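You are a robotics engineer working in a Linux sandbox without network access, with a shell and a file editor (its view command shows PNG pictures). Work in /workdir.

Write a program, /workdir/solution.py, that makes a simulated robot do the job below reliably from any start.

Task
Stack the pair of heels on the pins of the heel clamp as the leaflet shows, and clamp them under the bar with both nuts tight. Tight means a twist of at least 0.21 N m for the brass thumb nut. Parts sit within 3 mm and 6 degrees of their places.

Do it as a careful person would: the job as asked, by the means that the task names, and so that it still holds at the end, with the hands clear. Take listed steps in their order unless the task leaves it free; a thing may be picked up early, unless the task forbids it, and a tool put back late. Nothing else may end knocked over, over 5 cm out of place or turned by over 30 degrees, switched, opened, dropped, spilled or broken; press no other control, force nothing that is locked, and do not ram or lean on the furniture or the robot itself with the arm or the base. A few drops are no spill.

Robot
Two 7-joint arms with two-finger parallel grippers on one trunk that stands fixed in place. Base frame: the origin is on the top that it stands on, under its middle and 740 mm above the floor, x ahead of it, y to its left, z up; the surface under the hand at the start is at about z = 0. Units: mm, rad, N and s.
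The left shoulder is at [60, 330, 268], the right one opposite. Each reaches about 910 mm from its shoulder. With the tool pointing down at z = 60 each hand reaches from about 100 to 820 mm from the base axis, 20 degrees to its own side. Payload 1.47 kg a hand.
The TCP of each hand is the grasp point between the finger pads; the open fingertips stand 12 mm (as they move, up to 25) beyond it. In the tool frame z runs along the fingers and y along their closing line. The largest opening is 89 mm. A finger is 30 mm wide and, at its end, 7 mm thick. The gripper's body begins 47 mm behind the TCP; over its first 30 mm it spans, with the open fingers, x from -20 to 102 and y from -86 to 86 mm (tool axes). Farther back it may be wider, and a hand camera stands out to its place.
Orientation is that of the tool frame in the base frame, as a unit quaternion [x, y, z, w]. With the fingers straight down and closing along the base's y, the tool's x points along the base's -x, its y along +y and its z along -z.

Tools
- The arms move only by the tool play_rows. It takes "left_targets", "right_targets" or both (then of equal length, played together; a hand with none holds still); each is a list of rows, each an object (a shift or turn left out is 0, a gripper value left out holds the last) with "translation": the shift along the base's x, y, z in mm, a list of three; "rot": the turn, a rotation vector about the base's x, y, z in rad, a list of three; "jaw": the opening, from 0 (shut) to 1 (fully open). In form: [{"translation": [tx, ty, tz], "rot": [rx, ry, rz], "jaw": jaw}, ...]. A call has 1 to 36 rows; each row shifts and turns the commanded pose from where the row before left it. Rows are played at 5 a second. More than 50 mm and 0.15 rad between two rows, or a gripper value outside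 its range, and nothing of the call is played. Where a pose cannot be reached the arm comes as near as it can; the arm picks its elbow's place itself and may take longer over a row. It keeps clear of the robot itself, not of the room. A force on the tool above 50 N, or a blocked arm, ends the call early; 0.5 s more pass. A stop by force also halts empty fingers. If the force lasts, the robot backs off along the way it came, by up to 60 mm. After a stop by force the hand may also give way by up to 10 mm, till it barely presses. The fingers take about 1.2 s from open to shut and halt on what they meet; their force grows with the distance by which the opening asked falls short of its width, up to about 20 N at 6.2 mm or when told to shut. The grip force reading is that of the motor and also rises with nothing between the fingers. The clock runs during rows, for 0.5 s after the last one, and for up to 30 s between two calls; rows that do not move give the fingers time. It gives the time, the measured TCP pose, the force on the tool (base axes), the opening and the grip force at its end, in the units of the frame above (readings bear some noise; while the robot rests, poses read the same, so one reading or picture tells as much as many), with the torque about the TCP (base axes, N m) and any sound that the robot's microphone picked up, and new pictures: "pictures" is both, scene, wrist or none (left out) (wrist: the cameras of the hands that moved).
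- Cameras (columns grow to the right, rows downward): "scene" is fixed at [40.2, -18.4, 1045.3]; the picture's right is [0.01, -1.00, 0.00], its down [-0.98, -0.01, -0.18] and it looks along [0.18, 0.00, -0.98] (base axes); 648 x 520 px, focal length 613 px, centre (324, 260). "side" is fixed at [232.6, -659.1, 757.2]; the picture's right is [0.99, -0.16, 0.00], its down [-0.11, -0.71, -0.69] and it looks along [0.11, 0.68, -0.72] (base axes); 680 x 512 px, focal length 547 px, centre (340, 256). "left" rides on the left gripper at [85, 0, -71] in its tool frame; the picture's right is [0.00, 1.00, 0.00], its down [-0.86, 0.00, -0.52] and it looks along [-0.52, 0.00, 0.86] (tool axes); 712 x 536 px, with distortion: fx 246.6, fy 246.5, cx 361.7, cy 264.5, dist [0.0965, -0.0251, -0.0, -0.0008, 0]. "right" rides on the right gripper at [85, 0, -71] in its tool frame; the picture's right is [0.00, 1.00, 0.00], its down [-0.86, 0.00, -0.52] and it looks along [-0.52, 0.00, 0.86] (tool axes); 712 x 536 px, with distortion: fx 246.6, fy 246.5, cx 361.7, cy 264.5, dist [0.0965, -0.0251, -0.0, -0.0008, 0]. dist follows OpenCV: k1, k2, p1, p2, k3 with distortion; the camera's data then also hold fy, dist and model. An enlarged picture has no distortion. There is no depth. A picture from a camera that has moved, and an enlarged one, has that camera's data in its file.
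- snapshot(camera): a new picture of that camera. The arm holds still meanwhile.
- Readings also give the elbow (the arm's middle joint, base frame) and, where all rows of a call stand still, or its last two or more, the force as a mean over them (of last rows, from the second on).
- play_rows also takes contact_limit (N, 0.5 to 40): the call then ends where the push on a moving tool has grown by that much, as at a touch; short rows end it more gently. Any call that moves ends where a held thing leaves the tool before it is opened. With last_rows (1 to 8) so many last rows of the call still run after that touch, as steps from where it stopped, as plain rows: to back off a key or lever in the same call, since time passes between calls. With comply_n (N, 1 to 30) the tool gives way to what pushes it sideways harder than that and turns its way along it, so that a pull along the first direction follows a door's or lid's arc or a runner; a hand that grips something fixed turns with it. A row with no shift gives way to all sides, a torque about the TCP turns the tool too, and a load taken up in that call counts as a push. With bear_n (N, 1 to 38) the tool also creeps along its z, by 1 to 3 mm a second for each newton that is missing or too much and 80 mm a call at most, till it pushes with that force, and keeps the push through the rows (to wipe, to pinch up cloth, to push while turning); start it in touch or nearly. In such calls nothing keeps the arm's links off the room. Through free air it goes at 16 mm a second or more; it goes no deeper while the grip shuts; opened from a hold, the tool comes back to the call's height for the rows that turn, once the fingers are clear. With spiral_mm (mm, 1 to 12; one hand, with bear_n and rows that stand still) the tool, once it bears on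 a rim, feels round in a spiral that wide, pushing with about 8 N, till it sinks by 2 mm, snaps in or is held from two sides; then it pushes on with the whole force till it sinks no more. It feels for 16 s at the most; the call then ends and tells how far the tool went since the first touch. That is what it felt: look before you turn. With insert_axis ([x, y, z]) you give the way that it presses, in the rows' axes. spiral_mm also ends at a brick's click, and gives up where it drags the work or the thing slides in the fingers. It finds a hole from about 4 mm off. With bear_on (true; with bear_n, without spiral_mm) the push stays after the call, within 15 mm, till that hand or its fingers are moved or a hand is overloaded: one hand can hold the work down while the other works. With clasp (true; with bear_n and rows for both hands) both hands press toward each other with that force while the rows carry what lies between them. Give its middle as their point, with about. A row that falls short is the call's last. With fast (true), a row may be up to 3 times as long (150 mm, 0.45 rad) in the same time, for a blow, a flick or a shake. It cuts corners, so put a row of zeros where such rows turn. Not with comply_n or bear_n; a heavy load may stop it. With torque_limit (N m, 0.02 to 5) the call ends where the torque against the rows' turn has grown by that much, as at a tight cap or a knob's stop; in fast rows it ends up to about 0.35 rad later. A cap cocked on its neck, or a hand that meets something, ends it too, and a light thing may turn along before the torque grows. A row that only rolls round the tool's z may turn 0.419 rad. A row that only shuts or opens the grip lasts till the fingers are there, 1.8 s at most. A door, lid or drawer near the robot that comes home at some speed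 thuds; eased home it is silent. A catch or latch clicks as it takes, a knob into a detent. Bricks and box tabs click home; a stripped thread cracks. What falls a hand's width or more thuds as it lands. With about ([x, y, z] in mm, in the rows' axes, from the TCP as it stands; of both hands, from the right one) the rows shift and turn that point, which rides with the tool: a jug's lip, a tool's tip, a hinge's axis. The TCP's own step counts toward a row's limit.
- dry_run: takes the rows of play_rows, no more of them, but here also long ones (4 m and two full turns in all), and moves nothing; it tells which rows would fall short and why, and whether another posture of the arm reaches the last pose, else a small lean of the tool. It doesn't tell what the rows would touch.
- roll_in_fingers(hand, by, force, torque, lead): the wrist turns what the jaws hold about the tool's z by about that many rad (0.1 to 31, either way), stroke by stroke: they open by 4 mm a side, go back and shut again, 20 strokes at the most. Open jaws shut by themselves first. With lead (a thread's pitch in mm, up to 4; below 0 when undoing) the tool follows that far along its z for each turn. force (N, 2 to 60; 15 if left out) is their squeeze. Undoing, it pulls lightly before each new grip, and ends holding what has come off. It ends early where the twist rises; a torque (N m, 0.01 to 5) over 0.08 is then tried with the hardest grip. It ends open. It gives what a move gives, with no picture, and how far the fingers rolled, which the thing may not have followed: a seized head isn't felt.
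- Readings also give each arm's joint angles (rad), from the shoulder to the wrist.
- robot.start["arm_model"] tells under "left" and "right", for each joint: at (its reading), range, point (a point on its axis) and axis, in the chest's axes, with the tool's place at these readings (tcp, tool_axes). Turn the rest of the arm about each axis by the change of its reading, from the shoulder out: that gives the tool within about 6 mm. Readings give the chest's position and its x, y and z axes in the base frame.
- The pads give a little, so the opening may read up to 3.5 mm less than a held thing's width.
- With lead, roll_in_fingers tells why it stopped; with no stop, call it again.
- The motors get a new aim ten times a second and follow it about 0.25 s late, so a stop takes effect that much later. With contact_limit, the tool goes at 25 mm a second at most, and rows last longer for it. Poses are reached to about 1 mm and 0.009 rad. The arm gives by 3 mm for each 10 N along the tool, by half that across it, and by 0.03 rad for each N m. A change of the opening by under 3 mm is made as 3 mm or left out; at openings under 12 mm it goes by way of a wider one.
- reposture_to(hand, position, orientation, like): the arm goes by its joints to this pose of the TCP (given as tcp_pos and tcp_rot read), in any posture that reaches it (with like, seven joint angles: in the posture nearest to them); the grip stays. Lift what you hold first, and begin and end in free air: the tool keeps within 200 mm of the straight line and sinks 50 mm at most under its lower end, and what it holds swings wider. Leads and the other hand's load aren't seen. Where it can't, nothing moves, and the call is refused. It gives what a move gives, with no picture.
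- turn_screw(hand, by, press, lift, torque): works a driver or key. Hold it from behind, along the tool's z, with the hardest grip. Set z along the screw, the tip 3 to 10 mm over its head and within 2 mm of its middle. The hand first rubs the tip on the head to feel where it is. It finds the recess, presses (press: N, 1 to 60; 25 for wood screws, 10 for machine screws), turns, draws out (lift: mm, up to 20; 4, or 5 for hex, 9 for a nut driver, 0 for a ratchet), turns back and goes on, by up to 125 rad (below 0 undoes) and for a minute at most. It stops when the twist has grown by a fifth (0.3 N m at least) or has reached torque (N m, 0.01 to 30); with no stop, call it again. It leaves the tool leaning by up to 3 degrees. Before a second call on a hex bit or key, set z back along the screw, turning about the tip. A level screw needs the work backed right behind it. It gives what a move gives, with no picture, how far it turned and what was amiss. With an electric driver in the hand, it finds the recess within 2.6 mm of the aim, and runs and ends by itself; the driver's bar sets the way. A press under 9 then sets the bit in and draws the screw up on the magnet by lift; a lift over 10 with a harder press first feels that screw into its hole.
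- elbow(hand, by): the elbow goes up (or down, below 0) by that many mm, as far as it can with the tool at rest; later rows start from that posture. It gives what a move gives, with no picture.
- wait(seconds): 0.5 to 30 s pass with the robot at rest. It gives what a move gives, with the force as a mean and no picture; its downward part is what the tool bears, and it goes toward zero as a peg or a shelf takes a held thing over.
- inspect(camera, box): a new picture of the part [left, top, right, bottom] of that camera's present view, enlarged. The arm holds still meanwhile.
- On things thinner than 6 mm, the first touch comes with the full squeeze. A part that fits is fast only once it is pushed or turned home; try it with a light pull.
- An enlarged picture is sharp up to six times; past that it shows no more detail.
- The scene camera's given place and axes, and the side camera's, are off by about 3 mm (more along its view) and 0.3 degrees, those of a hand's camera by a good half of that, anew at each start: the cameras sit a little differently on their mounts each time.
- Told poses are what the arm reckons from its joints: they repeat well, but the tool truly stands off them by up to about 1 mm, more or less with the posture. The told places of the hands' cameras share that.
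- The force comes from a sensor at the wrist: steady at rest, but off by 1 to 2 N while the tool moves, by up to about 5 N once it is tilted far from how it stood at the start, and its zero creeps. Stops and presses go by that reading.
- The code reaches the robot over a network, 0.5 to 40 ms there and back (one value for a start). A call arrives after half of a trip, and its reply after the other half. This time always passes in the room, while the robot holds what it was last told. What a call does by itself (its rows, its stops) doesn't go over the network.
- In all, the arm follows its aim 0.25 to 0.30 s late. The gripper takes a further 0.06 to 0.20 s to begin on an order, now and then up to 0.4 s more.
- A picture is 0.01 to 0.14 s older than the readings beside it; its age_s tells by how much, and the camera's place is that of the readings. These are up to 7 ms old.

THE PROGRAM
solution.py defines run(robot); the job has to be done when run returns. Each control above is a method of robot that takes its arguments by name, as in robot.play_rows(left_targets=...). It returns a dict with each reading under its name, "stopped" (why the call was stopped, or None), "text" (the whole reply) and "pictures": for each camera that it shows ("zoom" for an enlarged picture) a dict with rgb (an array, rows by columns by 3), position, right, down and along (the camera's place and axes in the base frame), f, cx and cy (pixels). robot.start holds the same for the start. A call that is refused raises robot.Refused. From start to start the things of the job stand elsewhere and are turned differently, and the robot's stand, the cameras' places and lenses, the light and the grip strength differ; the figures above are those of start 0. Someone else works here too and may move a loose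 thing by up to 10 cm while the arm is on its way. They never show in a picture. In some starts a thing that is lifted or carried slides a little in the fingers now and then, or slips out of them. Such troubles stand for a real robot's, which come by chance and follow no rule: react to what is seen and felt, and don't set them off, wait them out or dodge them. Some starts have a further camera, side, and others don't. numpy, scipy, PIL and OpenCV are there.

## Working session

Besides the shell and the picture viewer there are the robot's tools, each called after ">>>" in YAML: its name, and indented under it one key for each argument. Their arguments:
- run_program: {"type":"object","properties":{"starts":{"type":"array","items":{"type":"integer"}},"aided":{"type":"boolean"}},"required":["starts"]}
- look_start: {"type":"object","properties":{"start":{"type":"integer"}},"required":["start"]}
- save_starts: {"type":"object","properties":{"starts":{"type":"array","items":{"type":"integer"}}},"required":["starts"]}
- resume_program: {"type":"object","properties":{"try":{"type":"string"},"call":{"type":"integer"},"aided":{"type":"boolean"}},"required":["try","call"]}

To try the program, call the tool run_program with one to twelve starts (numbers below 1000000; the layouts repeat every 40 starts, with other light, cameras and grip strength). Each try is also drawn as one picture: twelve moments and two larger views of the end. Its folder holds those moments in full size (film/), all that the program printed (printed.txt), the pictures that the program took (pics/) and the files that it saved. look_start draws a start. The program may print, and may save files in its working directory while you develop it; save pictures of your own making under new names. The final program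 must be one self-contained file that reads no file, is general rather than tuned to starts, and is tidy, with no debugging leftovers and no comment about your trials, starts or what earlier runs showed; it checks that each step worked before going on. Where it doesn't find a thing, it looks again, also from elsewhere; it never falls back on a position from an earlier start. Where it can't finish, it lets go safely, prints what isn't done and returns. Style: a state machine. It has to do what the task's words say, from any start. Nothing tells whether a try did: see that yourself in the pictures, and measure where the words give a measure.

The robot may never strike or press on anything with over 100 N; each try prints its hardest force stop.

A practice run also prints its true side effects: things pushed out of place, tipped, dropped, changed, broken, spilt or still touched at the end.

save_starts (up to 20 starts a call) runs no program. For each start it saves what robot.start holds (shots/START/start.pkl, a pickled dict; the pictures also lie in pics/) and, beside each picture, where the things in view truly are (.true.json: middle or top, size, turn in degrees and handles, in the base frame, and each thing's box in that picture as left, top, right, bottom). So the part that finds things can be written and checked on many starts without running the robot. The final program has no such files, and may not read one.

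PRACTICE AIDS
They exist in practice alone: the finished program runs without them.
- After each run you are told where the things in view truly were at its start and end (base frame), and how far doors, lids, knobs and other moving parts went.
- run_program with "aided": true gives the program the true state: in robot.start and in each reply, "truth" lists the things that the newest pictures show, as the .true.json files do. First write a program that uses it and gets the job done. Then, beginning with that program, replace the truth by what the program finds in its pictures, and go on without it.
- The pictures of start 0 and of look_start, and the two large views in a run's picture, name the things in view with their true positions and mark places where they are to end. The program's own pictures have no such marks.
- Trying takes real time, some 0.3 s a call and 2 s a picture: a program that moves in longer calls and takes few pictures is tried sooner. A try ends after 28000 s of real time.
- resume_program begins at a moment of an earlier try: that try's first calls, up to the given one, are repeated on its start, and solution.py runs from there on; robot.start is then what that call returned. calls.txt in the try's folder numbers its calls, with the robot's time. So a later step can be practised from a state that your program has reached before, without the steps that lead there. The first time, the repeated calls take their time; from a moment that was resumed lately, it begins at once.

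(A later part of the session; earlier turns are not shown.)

```bash
cd /workdir; cat src/g_find.py src/e_things.py
```

```text
# --------------------------------------------------------------------------- finding things

@dataclass(eq=False)
class Sighting:
    kind: Kind
    frame: np.ndarray
    score: float
    tried_grips: list = field(default_factory=list)     # pairs of a hand and a grip, since the thing last moved

    @property
    def middle(self):
        return apply(self.frame, self.kind.middle)

    def solids(self):
        return self.kind.shape.placed_solids(self.frame)

    def was_tried(self, hand, grip):
        return any(by == hand and is_near(grip.held, tried.held, 2.0, 0.08) for by, tried in self.tried_grips)


def tint_share(view, kind, frame, solids=()):
    """The share of a thing's face that has its kind's colour."""
    points = kind.middle + (kind.high - kind.low) * 0.28 * np.random.default_rng(0).uniform(-1, 1, (40, 3))
    points = apply(frame, points)
    shown = view.shows(points, solids)
    return kind.tint(view.colours(points[None, shown])).mean() if shown.sum() >= 10 else 0.0


def shows_pin_holes(view, frame):
    """Whether a rubber tip shows the two dark holes of its lower side, and not its ribs."""
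    height = 0.0 if is_overturned(frame) else TIP.high[2]
    rings = np.array([[(x + side * PIN_X, y, height) for side in (1, -1) for x, y in circle(radius)]
                      for radius in (1.2, 2.3, 4.5, 6.0)])
    brightness = view.colours(apply(frame, rings), 0.8).sum(-1) + 6
    return brightness[:2].mean() < 0.72 * brightness[2:].mean()


def sightings_near(view, kind, centre, radius, solids=(), height=0.0):
    """The things of a kind that a picture seems to show about a place, the likeliest first."""
    found = []
    cell = max(kind.cell, view.pixel_size(np.r_[centre[:2], 0]))
    guesses = search(view, kind, centre, radius, cell, height)[:4]
    if kind in HEELS and height:
        guesses += search(view, LEANING[kind], centre, radius, 1.3 * cell, height - 14)[:3]
    spread = (6, 6, 5 if kind in PARTS else 1.5, kind.lean, kind.lean, 0.2)
    for score, guess in guesses:
        if score < 0.55 * guesses[0][0] or (kind in PARTS and tint_share(view, kind, guess, solids) < 0.4):
            continue
        result = fit(kind.shape, guess, view, spread, 2.5 * cell, solids)
        found.append(Sighting(kind, result.frame, result.support * min(1.0, 0.35 + result.seen)))
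    if kind is NUT:     # however it lies, it shows as a patch of brass
        patches = search(view, FALLEN_NUT, centre, radius, cell, height)
        found += [Sighting(kind, guess, score - 0.15) for score, guess in patches]
    return distinct(found)


def distinct(sightings):
    """The sightings by their scores, without those that a better one accounts for."""
    kept = []
    for one in sorted(sightings, key=lambda sighting: -sighting.score):
        if all(norm((one.middle - two.middle)[:2]) > min(one.kind.radius, two.kind.radius) for two in kept):
            kept.append(one)
    return kept


def sightings_in(view, kind, low, high, solids=(), heights=(0.0,)):
    """The things of a kind that a picture seems to show in a part of the bench."""
    radius = 75.0 if kind.radius < 50 else 150.0
    counts = np.ceil((np.array(high) - low) / (2 * radius)).astype(int)
    tiles = itertools.product(*(a + (np.arange(n) + 0.5) * (b - a) / n for a, b, n in zip(low, high, counts)))
    return distinct([one for tile, height in itertools.product(tiles, heights)
                     for one in sightings_near(view, kind, np.array(tile), radius, solids, height)])


# --------------------------------------------------------------------------- the things

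LAYER = 8.0
PLATE_TOP, PIN_TOP, POST_TOP, STUD_TOP = 14.0, 41.8, 46.0, 65.0
THREAD_TOP, PITCH = 64.0, 1.25      # a nut that is set on a stud's coned end comes to rest on the thread
STATION_X, PIN_X, STUD_X = 44.0, 11.0, 105.0
BAR_HEIGHT, BAR_WIDTH = 10.0, 24.0
NUT_HEIGHT, HUB_HEIGHT, WHEEL_RADIUS, HUB_RADIUS = 17.0, 6.0, 15.0, 8.0
HEEL_BREAST = -24.0


def heel_outline(half_width):
    """A heel from above, about the point between its holes: the round back toward +y."""
    angles = np.linspace(0, np.pi, 25)
    back = np.column_stack([half_width * np.cos(angles), (half_width + 2) * np.sin(angles)])
    corner = np.array([(0, 2), (0.6, 0.6), (2, 0)]) + (0.88 - half_width, HEEL_BREAST)
    return np.vstack([back, corner, corner[::-1] * (-1, 1)])


def lift_shape(half_width):
    shape = Shape().prism(heel_outline(half_width), 0, LAYER)
    for side in (1, -1):
        shape.marking(circle(3.0, (side * PIN_X, 0), 12), LAYER)
    return shape


def tip_shape():
    return Shape().prism(heel_outline(22.0), 0, LAYER - 0.7)


def bar_shape():
    end = np.array([(118, -11.85), (119.85, -10), (119.85, 10), (118, 11.85)])
    shape = Shape(5.0).prism(np.vstack([end, -end]), 0, BAR_HEIGHT)
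    for side in (1, -1):
        shape.marking(circle(4.9, (side * STUD_X, 0), 16), BAR_HEIGHT)
    return shape


def nut_shape():
    star = circle(1.0) * np.tile([WHEEL_RADIUS, 13.85], 12)[:, None]
    shape = Shape().prism(star, HUB_HEIGHT, NUT_HEIGHT, (1.0, 0.5, 1.0), core=circle(14.0))
    shape.prism(circle(HUB_RADIUS), 0, HUB_HEIGHT, (0.6, 1.2, 0.3))
    for height, facing in ((NUT_HEIGHT, UP), (0, -UP)):
        shape.marking(circle(4.4, count=16), height, facing, 2.0)
    return shape


def clamp_shape():
    shape = Shape(5.0).prism(rectangle(-124.7, 124.7, -44.7, 44.7), 1, PLATE_TOP - 1, (0.2, 0.2, 0.4))
    for side in (1, -1):
        shape.marking(heel_outline(31.0) + (side * STATION_X, 0), PLATE_TOP)
        shape.prism(circle(9.0, (side * STUD_X, 0)), PLATE_TOP, POST_TOP, (0.0, 0.5, 1.0))
        shape.prism(circle(4.0, (side * STUD_X, 0)), POST_TOP, STUD_TOP - 1, (0.0, 0.6, 0.0))
        for pin in (side * STATION_X + PIN_X, side * STATION_X - PIN_X):
            shape.prism(circle(2.5, (pin, 0)), PLATE_TOP, PIN_TOP - 1.5, (0.0, 0.7, 0.0))
            shape.marking(circle(1.35, (pin, 0), 6), PIN_TOP, weight=0.7)
    return shape


def board_shape(length, width):
    return Shape(6.0).prism(rectangle(-length / 2, length / 2, -width / 2, width / 2), 0, LAYER)


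def fingertip_shape():
    """The outline that the open fingertips show to the hand's camera, in the tool frame."""
    shape, face = Shape(1.7), (1.0, 0.0, 0.0)
    for side in (1, -1):
        for start, end in (((15.5, 51.7, 8.7), (15.5, 51.7, -0.3)), ((14.75, 47.5, 11.23), (14.75, 50.8, 11.23)),
                           ((-10.5, 44.5, 11.03), (11.5, 44.5, 11.03)), ((-14.5, 44.5, 8), (-14.5, 44.5, -16))):
            shape.line(np.multiply(start, (1, side, 1)), np.multiply(end, (1, side, 1)), face, face, 1.0, 1.0)
    return shape


def tint(warmth, yellowness, red):
    """A test for colours by their ranges of log(red / green), log(green / blue) and red."""
    def test(colours):
        r, g, b = np.moveaxis(colours + 4.0, -1, 0)
        measures = zip((np.log(r / g), np.log(g / b), r), (warmth, yellowness, red))
        return np.all([(low < measure) & (measure < high) for measure, (low, high) in measures], 0)
    return test


def brass_tint(colours):
    """Brass is a deep yellow, and pale or white where it mirrors the light."""
    deep, pale = tint((0.0, 0.6), (0.68, 9), (45, 999)), tint((-0.08, 0.2), (0.2, 9), (190, 999))
    return deep(colours) | pale(colours) | (colours[..., 0] > 241)


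def level_rests(height, period, count):
    return [flat_pose(0, 0, height, yaw) for yaw in np.arange(count) * period / count]


def tumbled_rests(shape, tilts, count, spins=(0.0,)):
    """Poses in which a shape lies about the origin, spun about its own axis and tipped toward every side."""
    rests = []
    for tilt, heading, spin in itertools.product(tilts, np.arange(count) * 2 * np.pi / count, spins):
        rest = pose(matrix=rotation(UP * heading) @ rotation((0, tilt, 0)) @ rotation(UP * spin))
        corners = shape.corners(rest)
        rests.append(shifted(rest, (*-corners.mean(0)[:2], -corners[:, 2].min())))
    return rests


@dataclass(eq=False)
class Kind:
    """A kind of thing: how it looks, how it may lie and how many there are."""
    name: str
    shape: Shape
    tint: object
    rests: list
    count: int = 2
    cell: float = 1.6       # the step in which pictures are searched for it
    lean: float = 0.12      # how far it may well lean out of its resting pose
    proof: float = 0.62     # the share of its edges that a close picture has to bear out
    scores: object = edge_scores        # how places in a picture are rated for it

    def __post_init__(self):
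        corners = self.shape.corners()
        self.low, self.high = corners.min(0), corners.max(0)
        self.middle = (self.low + self.high) / 2
        self.radius = norm(corners - self.middle).max()

    def points(self, frame):
        """Points all over the box about a thing at a pose."""
        counts = np.ceil((self.high - self.low) / 60).astype(int) + 1
        return apply(frame, list(itertools.product(*map(np.linspace, self.low, self.high, counts))))

    def squeezed(self, direction, strain):
        """The same thing as rubber gives in a grip: shortened along a direction, and bulging a little."""
        squeeze = pose(matrix=(1 + strain / 5) * np.eye(3) - strain * np.outer(direction, direction))
        return replace(self, shape=Shape().add(self.shape, squeeze, 1.0))


HEEL_RESTS = level_rests(5.0, 2 * np.pi, 48)
WIDE = Kind("wide lift", lift_shape(29.0), tint((0.04, 0.38), (0.12, 0.56), (40, 999)), HEEL_RESTS)
MEDIUM = Kind("medium lift", lift_shape(26.5), tint((0.5, 1.3), (-0.1, 0.45), (25, 999)), HEEL_RESTS)
NARROW = Kind("narrow lift", lift_shape(24.0), tint((0.25, 0.62), (0.1, 0.6), (25, 190)), HEEL_RESTS)
TIP = Kind("rubber tip", tip_shape(), tint((-0.12, 0.28), (-0.18, 0.24), (0, 90)), HEEL_RESTS)
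BAR = Kind("bar", bar_shape(), tint((-0.1, 0.22), (-0.14, 0.23), (40, 999)), level_rests(5.0, np.pi, 90), 1, 2.2, 0.03)
NUT = Kind("thumb nut", nut_shape(), brass_tint, level_rests(5.0, np.pi / 6, 3), cell=1.1, proof=0.6)
FALLEN_NUT = replace(NUT, rests=tumbled_rests(NUT.shape, (0.8, np.pi / 2), 32), scores=silhouette_scores)
CLAMP = Kind("clamp", clamp_shape(), tint((-0.6, 0.03), (-0.1, 0.5), (20, 200)), level_rests(0.0, 2 * np.pi, 120),
             1, 2.4, 0.002, 0.48)
BOARDS = tuple(Kind("board", board_shape(*size), None, level_rests(0.0, np.pi, 90), 1, 3.5, 0.002, 0.55)
               for size in ((250, 180), (260, 150)))
HEELS = (WIDE, MEDIUM, NARROW, TIP)
LEANING = {kind: replace(kind, rests=tumbled_rests(kind.shape, (0.6, 1.0), 20, np.arange(24) * np.pi / 12))
           for kind in HEELS}
PARTS = (*HEELS, BAR, NUT)
FINGERTIPS = fingertip_shape()

# The leaflet leans on its stand; its frame lies under the middle of the sheet's lower edge.
LEAFLET_HALF_WIDTH, LEAFLET_DEPTH, LEAFLET_HEIGHT = 210.0, 150.0, 265.0


def leaflet_solid(x, y, half_width=LEAFLET_HALF_WIDTH):
    profile = [(0, 0), (LEAFLET_DEPTH + 45, 0), (LEAFLET_DEPTH + 45, LEAFLET_HEIGHT), (LEAFLET_DEPTH, LEAFLET_HEIGHT)]
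    return Solid(profile, -half_width, half_width, pose((x, y, 0), rotation((np.pi / 2, 0, 0))))


def find_leaflet(views):
    """Where the leaflet's lower edge is, from the step from white to darker all round its sheet; or None."""
    slope = unit(np.array([LEAFLET_DEPTH, 0, LEAFLET_HEIGHT]))
    across = np.array([0.0, 1.0, 0.0])
    rim = [(y * across + 2 * slope, slope) for y in np.linspace(-200, 200, 14)]
    rim += [(side * LEAFLET_HALF_WIDTH * across + up * slope, -side * across)
            for side in (1, -1) for up in np.linspace(10, 200, 10)]
    points, inward = np.moveaxis(np.array(rim), 1, 0)
    places = np.array(list(itertools.product(np.arange(300, 580, 4.0), np.arange(-600, 500, 5.0), [0.0])))
    votes = np.zeros(len(places))
    for view in views:
        inner, outer = (places[:, None] + points + 5 * way * inward for way in (1, -1))
        light, dark = (view.colours(side, 2.0) + 10 for side in (inner, outer))
        white = (light[..., 2] > 0.68 * light.max(-1)) & (light[..., 2] > 100)
        step = np.clip(np.log(light[..., 2] / dark[..., 2]), -0.3, 0.3) / 0.3
        votes += ((np.where(white, step, -0.3) - 0.1) * view.frames(inner) * view.frames(outer)).sum(1)
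    return places[votes.argmax(), :2] if votes.max() > 5 else None
```

```bash
cd /workdir; cat src/j_job.py
```

```text
# --------------------------------------------------------------------------- the job

NEAR = 5.0              # from this far over the pins or studs a held part is lined up
MOST_SETBACKS = 10      # on the way to one seat
SNUG, TIGHT, AMPLY_TIGHT = 0.12, 0.21, 0.33     # twists on a nut, in N m
GIVE = 0.07             # in mm for each newton with which a nut pulls the hand sideways

# Where a part does not go on at once, it is tried again a little to each side.
PECKS = [np.zeros(3)] + [rotation(UP * 0.8 * np.pi * k)[:, 0] for k in range(5)]


class Impasse(Exception):
    """The job cannot be finished."""


def entry_height(kind):
    """The height over the clamp's foot at which a part meets the pins or studs."""
    return STUD_TOP if kind in (BAR, NUT) else PIN_TOP


class Job:
    """The state machine.  Each state is a method that gives the next state, or raises a Setback."""

    def __init__(self, robot):
        self.arms = Arms(robot)
        self.bench = Bench(self.arms)
        self.part = None        # the sighting of the part in work
        self.plan = None        # how it is taken up
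        self.grip = None        # how it is held; None while the hands are empty
        self.placing = None     # where it is bound for
        self.seat = None        # that place in the clamp's frame
        self.aside = False      # whether it is only to be moved to a handier place
        self.sought = None      # a missing kind of thing, and where to look first
        self.turned = 0.0       # how far the nut in work has been turned
        self.idle_twist = 0.0   # what the wrist reads with the fingers open about that nut
        self.relief = None      # how far the hand has given way to that nut's sideways pull
        self.setbacks = 0

    @property
    def hand(self):
        return self.plan.hand

    def run(self):
        state = self.prepare
        while state is not None:
            try:
                state = state()
            except Setback as setback:
                print(f"Setback: {setback}.")
                self.setbacks += 1
                state = self.recover if self.setbacks <= MOST_SETBACKS else self.give_up
            except Impasse as impasse:
                print(f"Impasse: {impasse}.")
                state = self.give_up

    # ----- finding things

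    def prepare(self):
        """Find the leaflet, so as to keep clear of it, and how the hands' cameras sit."""
        arms = self.arms
        leaflet = find_leaflet([arms.viewed(*shot) for shot in arms.robot.start["pictures"].items()])
        for hand in HANDS:
            arms.calibrate(hand)
        if leaflet is None:     # keep off all the far side of the bench, and look again with the arms out of the way
            arms.room.solids = [leaflet_solid(390.0, 0.0, 900.0)]
            with suppress(Setback):
                for hand in HANDS:
                    arms.park(hand)
            far_side = box_points((300, -800, 0), (700, 700, LEAFLET_HEIGHT))
            leaflet = find_leaflet([arms.look(camera, far_side) for camera in arms.lenses])
        if leaflet is not None:
            arms.room.solids = [leaflet_solid(*leaflet)]
            self.bench.middle = leaflet[1]
        return self.survey

    def survey(self):
        for outlook in self.bench.survey():
            self.bench.scan(*outlook)
        return self.choose

    def lose(self, thing, place):
        """Forget where a thing was, and have it searched for about a place."""
        if thing in self.bench.things:
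            self.bench.things.remove(thing)
        self.sought = thing.kind, place[:2]

    def search(self):
        (kind, place), self.sought = self.sought, None
        missing = self.bench.missing(kind)
        for count, outlook in enumerate(self.bench.outlooks(place)):
            self.bench.scan(*outlook, (kind,), (0.0, 22.0, 45.0) if count and kind is not CLAMP else (0.0,))
            if self.bench.missing(kind) < missing:
                return self.choose if self.grip is None else self.carry
        raise Impasse(f"a {kind.name} cannot be found")

    # ----- taking up a part

    def seat_goals(self):
        kind, seats = self.bench.next_step()
        turns = {BAR: np.pi * np.arange(2), NUT: np.pi / 6 * np.arange(12)}.get(kind, [0.0])
        return [(0.0, self.bench.clamp.frame @ seat @ flat_pose(0, 0, 0, yaw)) for seat in seats for yaw in turns]

    def choose(self):
        """Decide which part goes on next, and how."""
        bench = self.bench
        kind = bench.next_step()[0]
        if kind is None:
            return self.finish
        for needed in (CLAMP, kind):
            if not bench.sighted(needed) or (needed is NUT and bench.missing(NUT)):     # it might sit on a stud
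                self.sought = needed, None
                return self.search
        parts = bench.sighted(kind)[::-1]
        for self.part in parts:
            self.seat = bench.seat_of(self.part)
            if self.seat is not None:
                return self.engage if kind is NUT else self.note_mounted
        if self.setbacks > MOST_SETBACKS:
            raise Impasse(f"no {kind.name} comes to lie as it has to")
        for self.aside, self.part in itertools.product((False, True), parts):
            self.plan = self.plan_aside() if self.aside else self.plan_mounting()
            if self.plan is not None:
                return self.examine
        self.lose(self.part, self.part.middle)
        raise Setback(f"no hand can take up a {kind.name} as it seems to lie")

    def note_mounted(self):
        self.bench.mount(self.part, self.seat)
        self.setbacks, self.turned = 0, 0.0
        return self.choose

    def plan_mounting(self):
        part, solids, goals = self.part, self.bench.solids(self.part), self.seat_goals()
        if is_overturned(part.frame):
            return plan_transfer(self.arms, part, overturned_grips(part.kind), meeting_goals, solids)
        if tilt_of(part.frame) < MOST_TILT:
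            return plan_transfer(self.arms, part, upright_grips(part.kind), lambda *_: goals, solids)
        return None

    def plan_aside(self):
        arms, part = self.arms, self.part
        solids, spots = self.bench.solids(part), self.bench.free_spots(part)
        if is_overturned(part.frame):
            grips = []
        elif part.kind is NUT and tilt_of(part.frame) > MOST_TILT:
            grips = righting_grips(part.frame)
        else:
            grips = upright_grips(part.kind, steep=True)
        return (plan_transfer(arms, part, grips, lambda _, grip: resting_goals(part, grip, spots), solids)
                or plan_drag(arms, part, open_ways(part, spots, solids + arms.room.solids), solids))

    def examine(self):
        """Come up to the part, and see on the way that it still lies as planned."""
        arms, part, plan = self.arms, self.part, self.plan
        planned = part.frame
        part.tried_grips.append((plan.hand, plan.grip))
        arms.go(plan.hand, plan.run.first)
        arms.grip(plan.hand, plan.opening)
        for closely in (False, True):
            if closely:
                arms.move(plan.hand, approach(plan.grip.tool(part.frame))[-1])
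            if not self.bench.measure(plan.hand, part):
                self.lose(part, part.middle)
                raise Setback(f"the {part.kind.name} is not where it was")
            self.bench.forget_boards_about(part)
            if not is_near(part.frame, planned, 6.0, 0.1):
                part.tried_grips.clear()
                raise Setback(f"the {part.kind.name} does not lie as it seemed to")
        return self.draw_out if isinstance(plan, Drag) else self.grasp

    def draw_out(self):
        """Press lightly on a part that is hemmed in, and slide it into the open."""
        arms, part, hand, shift = self.arms, self.part, self.hand, self.plan.shift
        tool = self.plan.grip.tool(part.frame)
        arms.move(hand, tool @ pose(-8 * UP))
        if arms.feel(hand, shifted(tool, -UP * 20), 3.0) < 2:
            raise Setback(f"the fingers did not meet the {part.kind.name}")
        arms.play(hand, between(arms.aims[hand], shifted(arms.aims[hand], shift), 2.5), bear_n=4.0)
        arms.rise(hand)
        arms.grip(hand, FULL_OPENING)
        self.lose(part, part.middle + shift)
        self.setbacks += 1
        return self.search

    def holds(self):
        return self.grip.suits(self.arms.opening(self.hand))

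    def closes_on(self, plan):
        """Bring open fingers gently about the part and shut them.  Gives whether they have it; else they open."""
        arms, hand, tool = self.arms, plan.hand, plan.grip.tool(self.part.frame)
        arms.move(hand, tool @ pose((4 - READY) * UP))
        if arms.feel(hand, tool, 5.0, 3.0) > 2.5:
            return False
        arms.grip(hand, 0.0)
        if plan.grip.suits(arms.opening(hand)):
            return True
        arms.grip(hand, plan.opening)
        return False

    def grasp(self):
        arms, part, hand, grip = self.arms, self.part, self.hand, self.plan.grip
        tool = grip.tool(part.frame)
        leaving = departure(part.kind, grip, tool)
        if not arms.reaches(hand, [tool] + leaving):
            raise Setback(f"the {hand} hand does not reach the {part.kind.name}")
        if not self.closes_on(self.plan):
            raise Setback(f"the fingers did not get hold of the {part.kind.name}")
        self.grip = grip
        self.bench.things.remove(part)
        arms.loads[hand] = part.kind, grip.held
        for target in leaving:
            arms.move(hand, target, 12.0)
        return self.carry

    # ----- carrying and mounting it

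    def carry(self):
        """Take the part over an open seat or to the other hand; where that cannot be, over a free spot."""
        arms, bench, part, hand = self.arms, self.bench, self.part, self.hand
        if not self.holds():
            raise Setback(f"the {part.kind.name} has slipped out of the fingers")
        for self.aside in (self.aside, True):
            if self.aside:
                goals, sequel = resting_goals(part, self.grip, bench.free_spots(part)), self.set_down
            elif self.grip.from_below:
                goals, sequel = meeting_goals(hand, self.grip), self.hand_over
            else:
                goals, sequel = self.seat_goals(), self.align
            self.placing = plan_placing(arms, hand, part.kind, self.grip, goals, bench.solids(), arms.joints(hand))
            if self.placing is not None and arms.has_route(hand, self.placing.run.first):
                arms.go(hand, self.placing.run.first)
                return sequel
        raise Impasse(f"there is no place for the {part.kind.name}")

    def see_load(self):
        """Find how the part sits in the fingers.  Gives whether the picture bears that out."""
        arms, kind, grip = self.arms, self.part.kind, self.grip
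        if not self.holds():
            raise Setback(f"the {kind.name} has slipped out of the fingers")
        tool = arms.tool(self.hand)
        view = arms.look(self.hand, surroundings(kind, tool @ grip.held, 10))
        pivot = pose(UP * (tip_depth(grip.width) - 3))
        guesses = [tool @ pivot @ pose((x, 0, 0), rotation((0, turn, 0))) @ inverse(pivot) @ grip.held
                   for turn in (0, 0.25, -0.25) for x in (0, 7, -7)]
        model = kind.squeezed(grip.held[1, :3], 1 - arms.opening(self.hand) / grip.width) if kind is TIP else kind
        found = best_fit(model, guesses, view, (5, 0.7, 4, 0.05, 0.15, 0.05), (), tool[:3, :3], 0.8)
        if found.support > kind.proof:
            self.grip = Grip(inverse(tool) @ found.frame, grip.width, grip.cost)
            arms.loads[self.hand] = kind, self.grip.held
        self.part.frame = tool @ self.grip.held
        return found.support > kind.proof

    def hand_over(self):
        """Turn a part the right way up: the other hand takes it by its upper side."""
        arms, part, giver, taker = self.arms, self.part, self.hand, OTHER[self.hand]
        self.aside = True
        self.see_load()
        plan = plan_taking(arms, taker, part)
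        if plan is None:
            raise Setback(f"the {taker} hand cannot take the {part.kind.name} over")
        arms.travel(taker, plan.run.first)
        arms.grip(taker, plan.opening)
        if not self.closes_on(plan):
            arms.withdraw(taker)
            raise Setback(f"the {taker} hand did not get hold of the {part.kind.name}")
        arms.grip(giver, self.plan.opening)
        self.plan, self.grip, self.aside = plan, plan.grip, False
        arms.loads = {taker: (part.kind, plan.grip.held)}
        arms.withdraw(giver)
        return self.carry

    def let_go(self, opening):
        """Open the fingers, and leave the part as a loose one where it is now."""
        arms, part = self.arms, self.part
        part.frame = arms.tool(self.hand) @ self.grip.held
        arms.grip(self.hand, opening)
        self.grip, arms.loads = None, {}
        part.tried_grips.clear()
        self.bench.things.append(part)
        arms.rise(self.hand)

    def set_down(self):
        arms, hand, planned = self.arms, self.hand, self.grip
        self.see_load()
        if not is_near(self.grip.held, planned.held, 3.0, 0.1):
            return self.carry
        tool = planned.tool(self.placing.goal)
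        arms.feel(hand, shifted(tool, UP * 20), 6.0, 5.0)
        if arms.feel(hand, shifted(tool, -UP), 4.0) > 7:
            raise Setback(f"something is in the way of the {self.part.kind.name}")
        self.let_go(self.placing.opening)
        self.part.frame = levelled(self.part.frame, self.part.middle, planned.from_below)
        self.setbacks += 1
        return self.check

    def seated_tool(self, height=0.0):
        """The tool's pose with the part over its seat."""
        seat = turned_like(self.part.kind, self.bench.clamp.frame @ self.seat, self.placing.goal)
        return self.grip.tool(shifted(seat, UP * height))

    def see_clamp(self):
        """Find the clamp exactly; where the load hides it, from either side."""
        arms, bench, hand = self.arms, self.bench, self.hand
        if bench.locate_clamp(hand):
            return
        start = arms.aims[hand]
        sides = [shifted(start, bench.clamp.frame[:3, 1] * way) for way in (50, -50)]
        for side in sorted(sides, key=lambda side: -side[0, 3]):
            if arms.can_move(hand, side):
                arms.move(hand, side)
                found = bench.locate_clamp(hand)
                arms.move(hand, start)
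                if found:
                    return
        self.lose(bench.clamp, bench.clamp.middle)
        raise Setback("the clamp is not where it was")

    def align(self):
        """Line the part up just over the pins or studs, by pictures of both."""
        arms, bench, kind, hand = self.arms, self.bench, self.part.kind, self.hand
        self.seat = min(bench.next_step()[1], key=lambda seat: apart(bench.clamp.frame @ seat, self.placing.goal)[0])
        for attempt in range(5):
            if not self.see_load():
                self.aside = True
                raise Setback(f"the {kind.name} cannot be made out in the fingers")
            if attempt == 0:
                self.see_clamp()
            else:
                bench.locate_clamp(hand)
            target, end = self.seated_tool(entry_height(kind) - self.seat[2, 3] + NEAR), self.seated_tool()
            if not hand_is_clear(end, (self.grip.width,), bench.solids()) or not arms.reaches(hand, [target, end]):
                self.aside = True
                raise Setback(f"the {kind.name} cannot be put on as it is held")
            if is_near(arms.tool(hand), target, 2.0, 0.02):
                return self.insert
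            if not is_near(at_height_of(arms.tool(hand), target), target, 5.0, 0.05):
                arms.move(hand, carrying_pose(kind, self.grip, end), 15.0)
            arms.move(hand, target, 15.0)
        raise Setback(f"the {kind.name} does not line up")

    def insert(self):
        """Lower the part till it is on its seat, or till it withstands a light pull, as a nut does on its thread."""
        arms, kind, hand = self.arms, self.part.kind, self.hand
        entry = entry_height(kind) - self.seat[2, 3]
        depth, push, pull, step = (entry - 3.5, 4.0, 4.0, 1.0) if kind is NUT else (-1.5, 9.0, 12.0, 1.5)
        for offset in PECKS:
            above, held = shifted(self.seated_tool(entry + 3.5), offset), self.grip.held
            arms.move(hand, above)
            arms.feel(hand, shifted(self.seated_tool(depth), offset), push, step)
            if kind is NUT:
                self.start_thread()
            above = at_height_of(arms.aims[hand], above)
            lacking = (arms.tool(hand) - self.seated_tool())[2, 3]
            if lacking < 1.6 + entry / 15 or arms.feel(hand, above, pull, step) > 2.2:
                self.let_go(self.placing.opening)
                return self.check
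            self.see_load()
            if not is_near(self.grip.held, held, 2.0, 0.05):
                raise Setback(f"the {kind.name} has shifted in the fingers")
        raise Setback(f"the {kind.name} did not go down to its seat")

    def start_thread(self):
        """Give a nut that has been set on its stud a little turn, so that the thread takes."""
        poses = helix(self.arms.aims[self.hand], self.grip, 0.3, 0.08)
        if self.arms.can_move(self.hand, poses[-1]):
            self.arms.play(self.hand, poses, torque_limit=SNUG)

    def check(self):
        """See where the part has come to lie."""
        if not self.bench.measure(self.hand, self.part):
            self.lose(self.part, self.part.middle)
            raise Setback(f"the {self.part.kind.name} is not where it was let go")
        return self.choose

    # ----- screwing down a nut

    def see_nut(self):
        """Find the nut on its stud.  Gives its height over its seat."""
        bench, nut = self.bench, self.part
        view = self.arms.look(self.hand, surroundings(NUT, nut.frame, 15))
        guesses = [flat_pose(*nut.frame[:3, 3], yaw) for yaw in np.arange(3) * np.pi / 18]
        found = best_fit(NUT, guesses, view, (2, 2, 2, 0.03, 0.03, 0.2), bench.screens(nut, bench.clamp))
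        if found.support < NUT.proof:
            self.lose(nut, nut.middle)
            if not bench.locate_clamp(self.hand):
                self.lose(bench.clamp, bench.clamp.middle)
            raise Setback("the nut is not to be seen on its stud")
        nut.frame = found.frame
        return (found.frame - bench.clamp.frame @ self.seat)[2, 3]

    def engage(self):
        """Bring open fingers about a nut that sits on its stud."""
        arms, nut = self.arms, self.part
        strokes = [plan_stroke(arms, hand, self.bench.clamp.frame @ self.seat) for hand in HANDS]
        if not any(strokes):
            raise Impasse("no hand can turn the nut")
        self.plan = stroke = min(filter(None, strokes), key=lambda one: one.cost + 0.5 * arms.is_parked(one.hand))
        self.relief = np.zeros(3)
        arms.go(stroke.hand, stroke.posture)
        arms.grip(stroke.hand, NUT_GRIP_WIDTH + RELEASE)
        self.see_nut()
        start = stroke.tool(nut.frame)
        if not arms.reaches(stroke.hand, [start, *helix(start, stroke.grip, stroke.angle, 0.3)]):
            arms.room.refused[stroke.hand].append(stroke.posture)
            raise Setback(f"the {stroke.hand} hand does not reach all round the nut")
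        arms.move(stroke.hand, stroke.tool(nut.frame, NUT_HEIGHT + 3))
        self.see_nut()
        if arms.feel(stroke.hand, stroke.tool(nut.frame)) > 2.5:
            raise Setback("something is in the fingers' way at the nut")
        return self.run_down

    def turn(self, angle, step, **limits):
        """Turn the hand clockwise about the nut.  Gives why it stopped early, or None."""
        return self.arms.play(self.hand, helix(self.arms.aims[self.hand], self.plan.grip, angle, step), **limits)

    def stroke_done(self):
        """How far the hand has turned since the stroke's beginning."""
        return wrap(self.plan.yaw - yaw_of(self.arms.aims[self.hand] @ self.plan.grip.held) - 2.5) + 2.5

    def run_down(self):
        """Make one stroke, which ends early where the nut meets the bar."""
        arms, hand, stroke, nut = self.arms, self.hand, self.plan, self.part
        height = self.see_nut()
        if self.turned > 2 * np.pi * (THREAD_TOP - self.seat[2, 3] + 5) / PITCH:
            raise Impasse("the nut turns without coming tight")
        arms.move(hand, shifted(stroke.tool(nut.frame), self.relief))
        idle_force, self.idle_twist = arms.force(hand), arms.twist(hand)
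        arms.grip(hand, 0.0)
        first_force = arms.force(hand)
        if abs(arms.opening(hand) - NUT_GRIP_WIDTH) > 4:
            raise Setback("the fingers missed the nut")
        height -= PITCH * stroke.angle / (2 * np.pi)
        stopped = self.turn(stroke.angle, 0.14 if height > 1.5 else 0.08, torque_limit=SNUG)
        pull = (first_force + arms.force(hand)) / 2 - idle_force
        self.relief = np.clip(self.relief + GIVE * pull * (1, 1, 0), -2.5, 2.5)
        if stopped and height > 2.5:
            raise Setback(f"the nut does not turn freely ({stopped})")
        return self.tighten if stopped else self.turn_back

    def turn_back(self):
        arms, hand, angle = self.arms, self.hand, self.stroke_done()
        self.turned += angle
        self.part.frame = shifted(self.part.frame, -UP * PITCH * angle / (2 * np.pi))
        arms.grip(hand, NUT_GRIP_WIDTH + RELEASE)
        if self.turn(-angle, 0.14):
            raise Setback("the hand could not turn back about the nut")
        arms.settle(hand)
        return self.run_down

    def tighten(self):
        """Turn on in small steps till the twist is ample, or till the nut forces the fingers apart."""
        arms, hand = self.arms, self.hand
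        twists, width = [0.0, 0.0], arms.opening(hand)
        while self.stroke_done() < self.plan.angle:
            if self.turn(0.035, 0.02):
                raise Setback("the hand was stopped while tightening")
            twists.append(arms.twist(hand) - self.idle_twist)
            twist, slipping = np.convolve(twists, np.ones(3) / 3, "valid").max(), arms.opening(hand) > width + 1
            if twist > (TIGHT + 0.04 if slipping else AMPLY_TIGHT):
                print(f"A nut is tight, with a twist of {twist:.2f} N m.")
                arms.grip(hand, NUT_GRIP_WIDTH + RELEASE)
                arms.rise(hand)
                return self.note_mounted
            if slipping:
                raise Setback(f"the fingers slipped round the nut at {twist:.2f} N m")
        return self.turn_back

    # ----- when things go wrong, and the end

    def recover(self):
        """Get the hands clear of the work, and go on from what they hold."""
        arms = self.arms
        if isinstance(self.plan, Stroke):
            arms.grip(self.hand, NUT_GRIP_WIDTH + RELEASE)
        if self.grip is not None and not self.holds():
            self.grip, arms.loads = None, {}
            self.lose(self.part, arms.tool(self.hand)[:3, 3])
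            arms.rise(self.hand)
            arms.grip(self.hand, FULL_OPENING)
        for hand in HANDS:
            arms.rise(hand)
        if self.sought is not None:
            return self.search
        return self.choose if self.grip is None else self.carry

    def give_up(self):
        """Put down what is held: on a free spot or, failing that, on what lies under the hand."""
        arms = self.arms
        with suppress(Setback, Impasse):
            self.recover()
            if self.grip is not None:
                self.aside = True
                self.carry()
        if self.grip is not None:
            with suppress(Setback):
                lowest = apply(arms.tool(self.hand), arms.load_points(self.hand))[:, 2].min()
                arms.feel(self.hand, shifted(arms.aims[self.hand], -UP * lowest), 4.0)
            with suppress(Setback):
                self.let_go(self.grip.width + RELEASE)
        return self.finish

    def finish(self):
        """Take both hands away from the work, and tell what is left undone."""
        for hand in sorted(HANDS, key=self.arms.is_parked):
            with suppress(Setback):
                self.arms.park(hand)
        undone = [f"{len(seats) - self.bench.count_mounted(kind)} x {kind.name}"
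                  for kind, seats in STEPS if self.bench.count_mounted(kind) < len(seats)]
        print(f"Not done: {', '.join(undone)}." if undone else "The heels are stacked and clamped.")
```

```bash
cd /workdir; cat src/h_grips.py
```

```text
# --------------------------------------------------------------------------- grips

TIP_GAP = 1.5           # the fingertips stay this far above what a part lies on
RELEASE = 8.0           # the fingers open by this much to let go
MOST_TILT = 0.45        # a part that leans more has to be set upright first
MEETING_PLACE = (290.0, -21.0, 195.0)       # where the right hand holds a part out to the left one
HOVER, READY = 100.0, 38.0      # from this far off a part is examined, and seen a last time
NUT_GRIP_WIDTH = 2 * WHEEL_RADIUS * np.cos(np.pi / 12)
FLAT_HEADINGS = (np.arange(12) + 0.5) * np.pi / 6       # with these the fingers lie flat on two teeth each
WHEEL_MIDDLE = np.array([0.0, 0.0, (HUB_HEIGHT + NUT_HEIGHT) / 2])
BODY_POINTS = np.vstack([box_points((-36, -55, -120), (36, 55, -46)), box_points((-70, -20, -118), (-60, 20, -78)),
                         box_points((70, -22, -95), (110, 22, -60))])


@dataclass
class Grip:
    held: np.ndarray    # the part's pose in the tool frame
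    width: float
    cost: float

    @property
    def from_below(self):
        """Whether the hand holds the part by its lower side."""
        return self.held[2, 2] > 0.6

    def tool(self, frame):
        """The tool's pose with the part at a pose."""
        return frame @ inverse(self.held)

    def suits(self, opening):
        """Whether shut fingers that read this opening have the part between them."""
        return -6 < opening - self.width < 4


def grip_at(middle, heading, lean, slide, width, cost, floor):
    """A grip about a point of a part, as deep as it may be without going below a floor."""
    tool = pointing_down(middle, heading, lean) @ pose((slide, 0, 0))
    height = apply(tool, finger_points(width))[:, 2].min() - floor
    return Grip(inverse(tool @ pose((0, 0, (TIP_GAP - height) / tool[2, 2]))), width, cost)


def grips_along(lines, stances):
    """The grips on some lines, straight and in some stances to either side, the best first.

    A line is (middle, heading, width, cost, floor), a stance (lean, slide, cost)."""
    stances = [(0, 0, 0.0)] + [(way * lean, way * slide, cost) for way in (1, -1) for lean, slide, cost in stances]
    grips = [grip_at(middle, heading, lean, slide, width, cost + more, floor)
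             for middle, heading, width, cost, floor in lines for lean, slide, more in stances]
    return sorted(grips, key=lambda grip: grip.cost)


def wheel_grips(floors):
    lines = [(WHEEL_MIDDLE, heading, NUT_GRIP_WIDTH, floor / 4, floor) for heading in FLAT_HEADINGS for floor in floors]
    return grips_along(lines, ((0.2, 0, 1.2), (0.35, 2, 2.2), (0.5, 4, 3.5)))


def upright_grips(kind, steep=False):
    """The grips on a part that lies the right way up, the best first; steep ones serve only to move it aside."""
    if kind is NUT:
        return wheel_grips((0.0, HUB_HEIGHT + 1))
    if kind is BAR:
        offsets = [(8, 0.0), (25, 1.5), (-15, 2.0)]
        offsets += steep * [(55, 3.0), (-55, 3.0), (80, 4.0), (-80, 4.0), (105, 5.0), (-105, 5.0)]
        lines = [((side * offset, 0, BAR_HEIGHT / 2), heading, BAR_WIDTH, cost, 0.0)
                 for heading, side in ((0, 1), (np.pi, -1)) for offset, cost in offsets]
        return grips_along(lines, ((0.17, 0, 1.5), (0.35, 0, 3.0)))
    length, width = (kind.high - kind.low)[1::-1]
    lines = [((0, kind.middle[1], LAYER / 2), heading, length, 0.0, 0.0) for heading in (0, np.pi)]
    lines += [((0, -2, LAYER / 2), heading, width, 0.7, 0.0) for heading in (np.pi / 2, -np.pi / 2)]
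    stances = [(0, 7, 0.9), (0.17, 5, 1.5), (0.35, 7, 3.0), (0.5, 9, 4.5)]
    more = [(0, 11, 3.5), (0.17, 10, 4.0), (0.26, 10, 4.0), (0.42, 10, 4.8), (0.65, 10, 5.0), (0.8, 10, 6.0)]
    return grips_along(lines, stances + steep * more)


def overturned_grips(kind):
    """The grips on a part that lies upside down; a nut is taken by its hub."""
    if kind is NUT:
        floor = NUT_HEIGHT - HUB_HEIGHT - 0.5
        lines = [(UP * (NUT_HEIGHT - HUB_HEIGHT / 2), heading, 2 * HUB_RADIUS, 0.0, floor) for heading in FLAT_HEADINGS]
        grips = grips_along(lines, ((0.2, 7, 1.5), (0.35, 8, 3.0), (0.5, 9, 4.5)))
    else:
        grips = upright_grips(kind, steep=True)
    return [replace(grip, held=overturned(grip.held, kind.middle[2])) for grip in grips]


def righting_grips(frame):
    """The grips across the wheel of a nut that has fallen over."""
    middle, heading = apply(frame, WHEEL_MIDDLE), np.arctan2(frame[1, 2], frame[0, 2])
    depth, grips = 6.0 - tip_depth(NUT_GRIP_WIDTH), []
    for turn, lean, slide in itertools.product((0, np.pi), (0.0, 0.2, 0.35, 0.5, 0.65, -0.2), (0, 5, -5)):
        tool = pointing_down(middle, heading + turn, lean if turn else -lean) @ pose((slide, 0, depth))
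        for roll in (0.0, 0.22, -0.22):
            held = inverse(turned(tool, frame[:3, 2] * roll, middle)) @ frame
            grips.append(Grip(held, NUT_GRIP_WIDTH, abs(lean) + abs(slide) / 10 + 4 * abs(roll)))
    return grips


def hand_is_clear(tool, openings, solids):
    """Whether the gripper has room at a pose, at each opening and on its last stretch there."""
    fingers = np.vstack([finger_points(opening) for opening in openings])
    fingers = apply(tool, np.vstack([fingers, fingers - 12 * UP]))
    body = apply(tool, BODY_POINTS)
    return (fingers[:, 2].min() > -0.5 and body[:, 2].min() > 15
            and all(solid.gap(fingers, 2.5).min() > -0.5 and solid.gap(body).min() > 8 for solid in solids))


def widest_margin(tool, grip, margins, solids):
    """The first of some margins by which the fingers have room to stand wider than a grip, or None."""
    return next((margin for margin in margins if hand_is_clear(tool, (grip.width, grip.width + margin), solids)), None)


def carrying_pose(kind, grip, tool):
    """The pose straight above a tool pose at which the hand and its part clear everything on the bench."""
    points = apply(tool, np.vstack([finger_points(grip.width), kind.points(grip.held)]))
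    return shifted(tool, UP * max(TRAVEL_HEIGHT + 12 - points[:, 2].min(), 20.0))


def approach(tool):
    """The poses from which a hand examines a part on its way to a grip: the first one at the travelling height."""
    hover = tool @ pose(-HOVER * UP)
    lacking = TRAVEL_HEIGHT + 4 - apply(hover, TIP_POINTS)[:, 2].min()
    return [shifted(hover, UP * max(lacking, 0)), tool @ pose(-READY * UP)]


def departure(kind, grip, tool):
    """The poses by which a hand leaves with a part: up off what it lies on, then back along the fingers."""
    lifted = shifted(tool, UP * 10)
    return [lifted, lifted @ pose(UP * (carrying_pose(kind, grip, tool) - lifted)[2, 3] / tool[2, 2])]


def meeting_goals(hand, grip):
    """Costs and poses at which a hand holds a part out to the other one, which is not to come from below."""
    tool = mirrored(hand, pose(MEETING_PLACE, np.array([(0, 1, 0), (0, 0, 1), (1, 0, 0)])))
    goals = [tool @ flat_pose(0, 0, 0, roll) @ grip.held for roll in (0.0, 0.6, -0.6, 2.5, -2.5)]
    return [(0.0, goal) for goal in goals if goal[2, 2] > -0.2]


def resting_goals(part, grip, spots):
    """Costs and poses for setting a part down on one of some spots (cost, place, turn).

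    A nut rights itself from a small tilt; from a greater one it sinks onto its hub and its wheel."""
    goals = []
    level = grip.tool(levelled(part.frame, part.middle, grip.from_below))
    lean = np.arccos(np.clip(-level[2, 2], -1, 1))
    for (cost, spot, turn), tilt in itertools.product(spots, (0.0, 0.2, 0.35, 0.5, 0.85, 1.05)):
        if tilt == 0 or (part.kind is NUT and tilt < lean and not grip.from_below):
            tool = turned(level, unit(np.cross(UP, level[:3, 2])) * tilt, part.middle)
            tool = turned(tool, UP * turn, part.middle)
            frame = tool @ grip.held
            lowest = part.kind.shape.corners(frame)[:, 2].min()
            drop = max(lowest + 1 - apply(tool, finger_points(grip.width))[:, 2].min(), 0.0)
            foot = np.r_[apply(frame, part.kind.middle)[:2], lowest - drop]
            goals.append((cost + 6 * tilt + drop / 2, shifted(frame, spot - foot)))
    return sorted(goals, key=lambda goal: goal[0])


@dataclass
class Placing:
    """How a hand brings a part that it holds down to a goal."""
    goal: np.ndarray
    opening: float
    run: Run
    cost: float


def plan_placing(arms, hand, kind, grip, goals, solids, near, budget=np.inf):
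    """The cheapest way to one of some goals (pairs of a cost and a pose of the part), or None."""
    planner, best = arms.planner(hand, kind.points(grip.held)), None
    for cost, goal in goals:
        tool = grip.tool(goal)
        margin = widest_margin(tool, grip, (RELEASE, 4.0), solids) if cost + 0.4 < budget else None
        if margin is not None:
            cost += (RELEASE - margin) / 8
            run = planner.run([carrying_pose(kind, grip, tool), tool], near)
            if run is not None and cost + run.cost < budget:
                best = Placing(goal, grip.width + margin, run, cost + run.cost)
                budget = min(best.cost, cost + 1.2)
    return best


@dataclass
class Plan:
    """How a hand takes up a part so that it can bring it to a goal."""
    hand: str
    grip: Grip
    opening: float
    run: Run
    cost: float


def plan_transfer(arms, part, grips, goals, solids):
    """The cheapest plan that takes a part by one of some grips to one of goals(hand, grip), or None."""
    best = None
    for grip, hand in itertools.product(sorted(grips, key=lambda grip: grip.cost), HANDS):
        cost = grip.cost + (0.0 if arms.is_parked(OTHER[hand]) else 0.6)
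        budget = np.inf if best is None else best.cost
        if cost + 0.9 > budget or part.was_tried(hand, grip):
            continue
        tool = grip.tool(part.frame)
        margin = widest_margin(tool, grip, (14, 10, 7), solids)
        if margin is None:
            continue
        run = arms.planner(hand).run([*approach(tool), tool, *departure(part.kind, grip, tool)],
                                     None if arms.is_parked(hand) else arms.joints(hand))
        if run is None:
            continue
        cost += run.cost + (14 - margin) / 6
        placing = plan_placing(arms, hand, part.kind, grip, goals(hand, grip), solids, run.last, budget - cost)
        if placing is not None and arms.has_route(hand, run.first):
            best = Plan(hand, grip, grip.width + margin, run, cost + placing.cost)
    return best


@dataclass
class Drag(Plan):
    """How a hand whose fingers have no room about a part presses on its top and draws it away by a shift."""
    shift: np.ndarray


def open_ways(part, spots, solids):
    """The shifts by which a part can slide, first those that end in the open and lead toward a free spot."""
    outline = apply(part.frame, part.kind.shape.edges[:, 0] * (1, 1, 0) + UP * part.kind.middle[2])
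    shifts = np.c_[circle(40.0), np.zeros(24)]
    paths = outline + np.linspace(0, shifts, 8)[:, :, None]
    room = np.min([solid.gap(paths).min(2) for solid in solids if solid.corners[:, 2].max() > part.middle[2] - 2], 0)
    costs = np.min([40 * cost + norm(part.middle + shifts - spot) for cost, spot, _ in spots], 0, initial=1e3)
    costs -= 2 * np.minimum(room[-1], 15.0)
    return [shifts[k] for k in np.argsort(costs) if room[:, k].min() > min(room[0, k], 0) - 1.5]


def plan_drag(arms, part, shifts, solids):
    """A plan by which shut fingers draw a part away by one of some shifts, or None."""
    top = part.kind.shape.corners(part.frame)[:, 2].max()
    lines = [(part.middle, heading, 0.0, 0.0, top - TIP_GAP) for heading in np.arange(8) * np.pi / 4]
    touches = []
    for grip, hand in itertools.product(grips_along(lines, ((0.22, 0, 1.0), (0.42, 0, 2.0))), HANDS):
        grip = replace(grip, held=grip.held @ part.frame)
        tool = grip.tool(part.frame)
        run = hand_is_clear(tool, (0.0,), solids) and arms.planner(hand).run([*approach(tool), tool])
        if run and not part.was_tried(hand, grip):
            touches.append((grip.cost + run.cost, hand, grip, tool))
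    for shift, (cost, hand, grip, tool) in itertools.product(shifts, sorted(touches, key=lambda touch: touch[0])):
        end = shifted(tool, shift)
        if all(hand_is_clear(step, (0.0,), solids) for step in between(tool, end, 12.0)):
            run = arms.planner(hand).run([*approach(tool), tool, end, shifted(end, UP * TRAVEL_HEIGHT)])
            if run is not None and arms.has_route(hand, run.first):
                return Drag(hand, grip, 0.0, run, cost, shift)
    return None


def plan_taking(arms, hand, part):
    """A plan by which a hand takes a part out of the other one's fingers, or None."""
    giver = OTHER[hand]
    solids = [solid.placed(arms.tool(giver)) for solid in finger_solids(arms.opening(giver))]
    for grip in wheel_grips((HUB_HEIGHT + 1,)) if part.kind is NUT else upright_grips(part.kind):
        tool = grip.tool(part.frame)
        margin = widest_margin(tool, grip, (14,), solids)
        run = margin and arms.planner(hand).run([tool @ pose(-HOVER * UP), tool])
        if run:
            return Plan(hand, grip, grip.width + margin, run, grip.cost + run.cost)
    return None


def helix(start, grip, angle, step):
    """The poses by which a tool turns clockwise with a nut that it has in a grip."""
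    axis = (start @ grip.held)[:3, 3]
    return [shifted(turned(start, -UP * turn, axis), -UP * PITCH * turn / (2 * np.pi))
            for turn in np.linspace(0, angle, int(abs(angle) / step) + 2)[1:]]


@dataclass
class Stroke:
    """How a hand turns a nut: clockwise from a yaw through an angle, beginning in a posture above it."""
    hand: str
    grip: Grip
    yaw: float
    angle: float
    posture: np.ndarray
    cost: float

    def tool(self, nut, height=0.0):
        """The tool's pose at the stroke's beginning, with the nut at a pose."""
        return self.grip.tool(flat_pose(*nut[:3, 3] + UP * height, self.yaw))


def plan_stroke(arms, hand, seat):
    """The best stroke of a hand for a nut on its way down to a seat, or None."""
    planner, best = arms.planner(hand), None
    angles = np.arange(19) * np.pi / 12
    lengths = np.arange(3, len(angles), 3)      # whole eighths of a turn
    for grip in wheel_grips((1.5,)):
        if abs(wrap(np.arctan2(*grip.held[0, 1::-1]) - angles[1])) > 0.1:
            continue
        if best is not None and best.cost < grip.cost + 1.5:
            break
        for yaw in np.arange(12) * np.pi / 6:
            tools = [grip.tool(flat_pose(*seat[:3, 3], yaw - angle)) for angle in angles]
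            costs, ways, gaps = planner.runs([shifted(tools[0], UP * 60), shifted(tools[0], UP * 30)] + tools)
            totals = grip.cost + costs[:, None] + crowding(gaps[:, 2 + lengths] - 2) + 4 / angles[lengths]
            if totals.size and totals.min() < (99 if best is None else best.cost):
                way, length = np.unravel_index(totals.argmin(), totals.shape)
                best = Stroke(hand, grip, yaw, angles[lengths[length]], ways[way, 0], totals.min())
    return best
```

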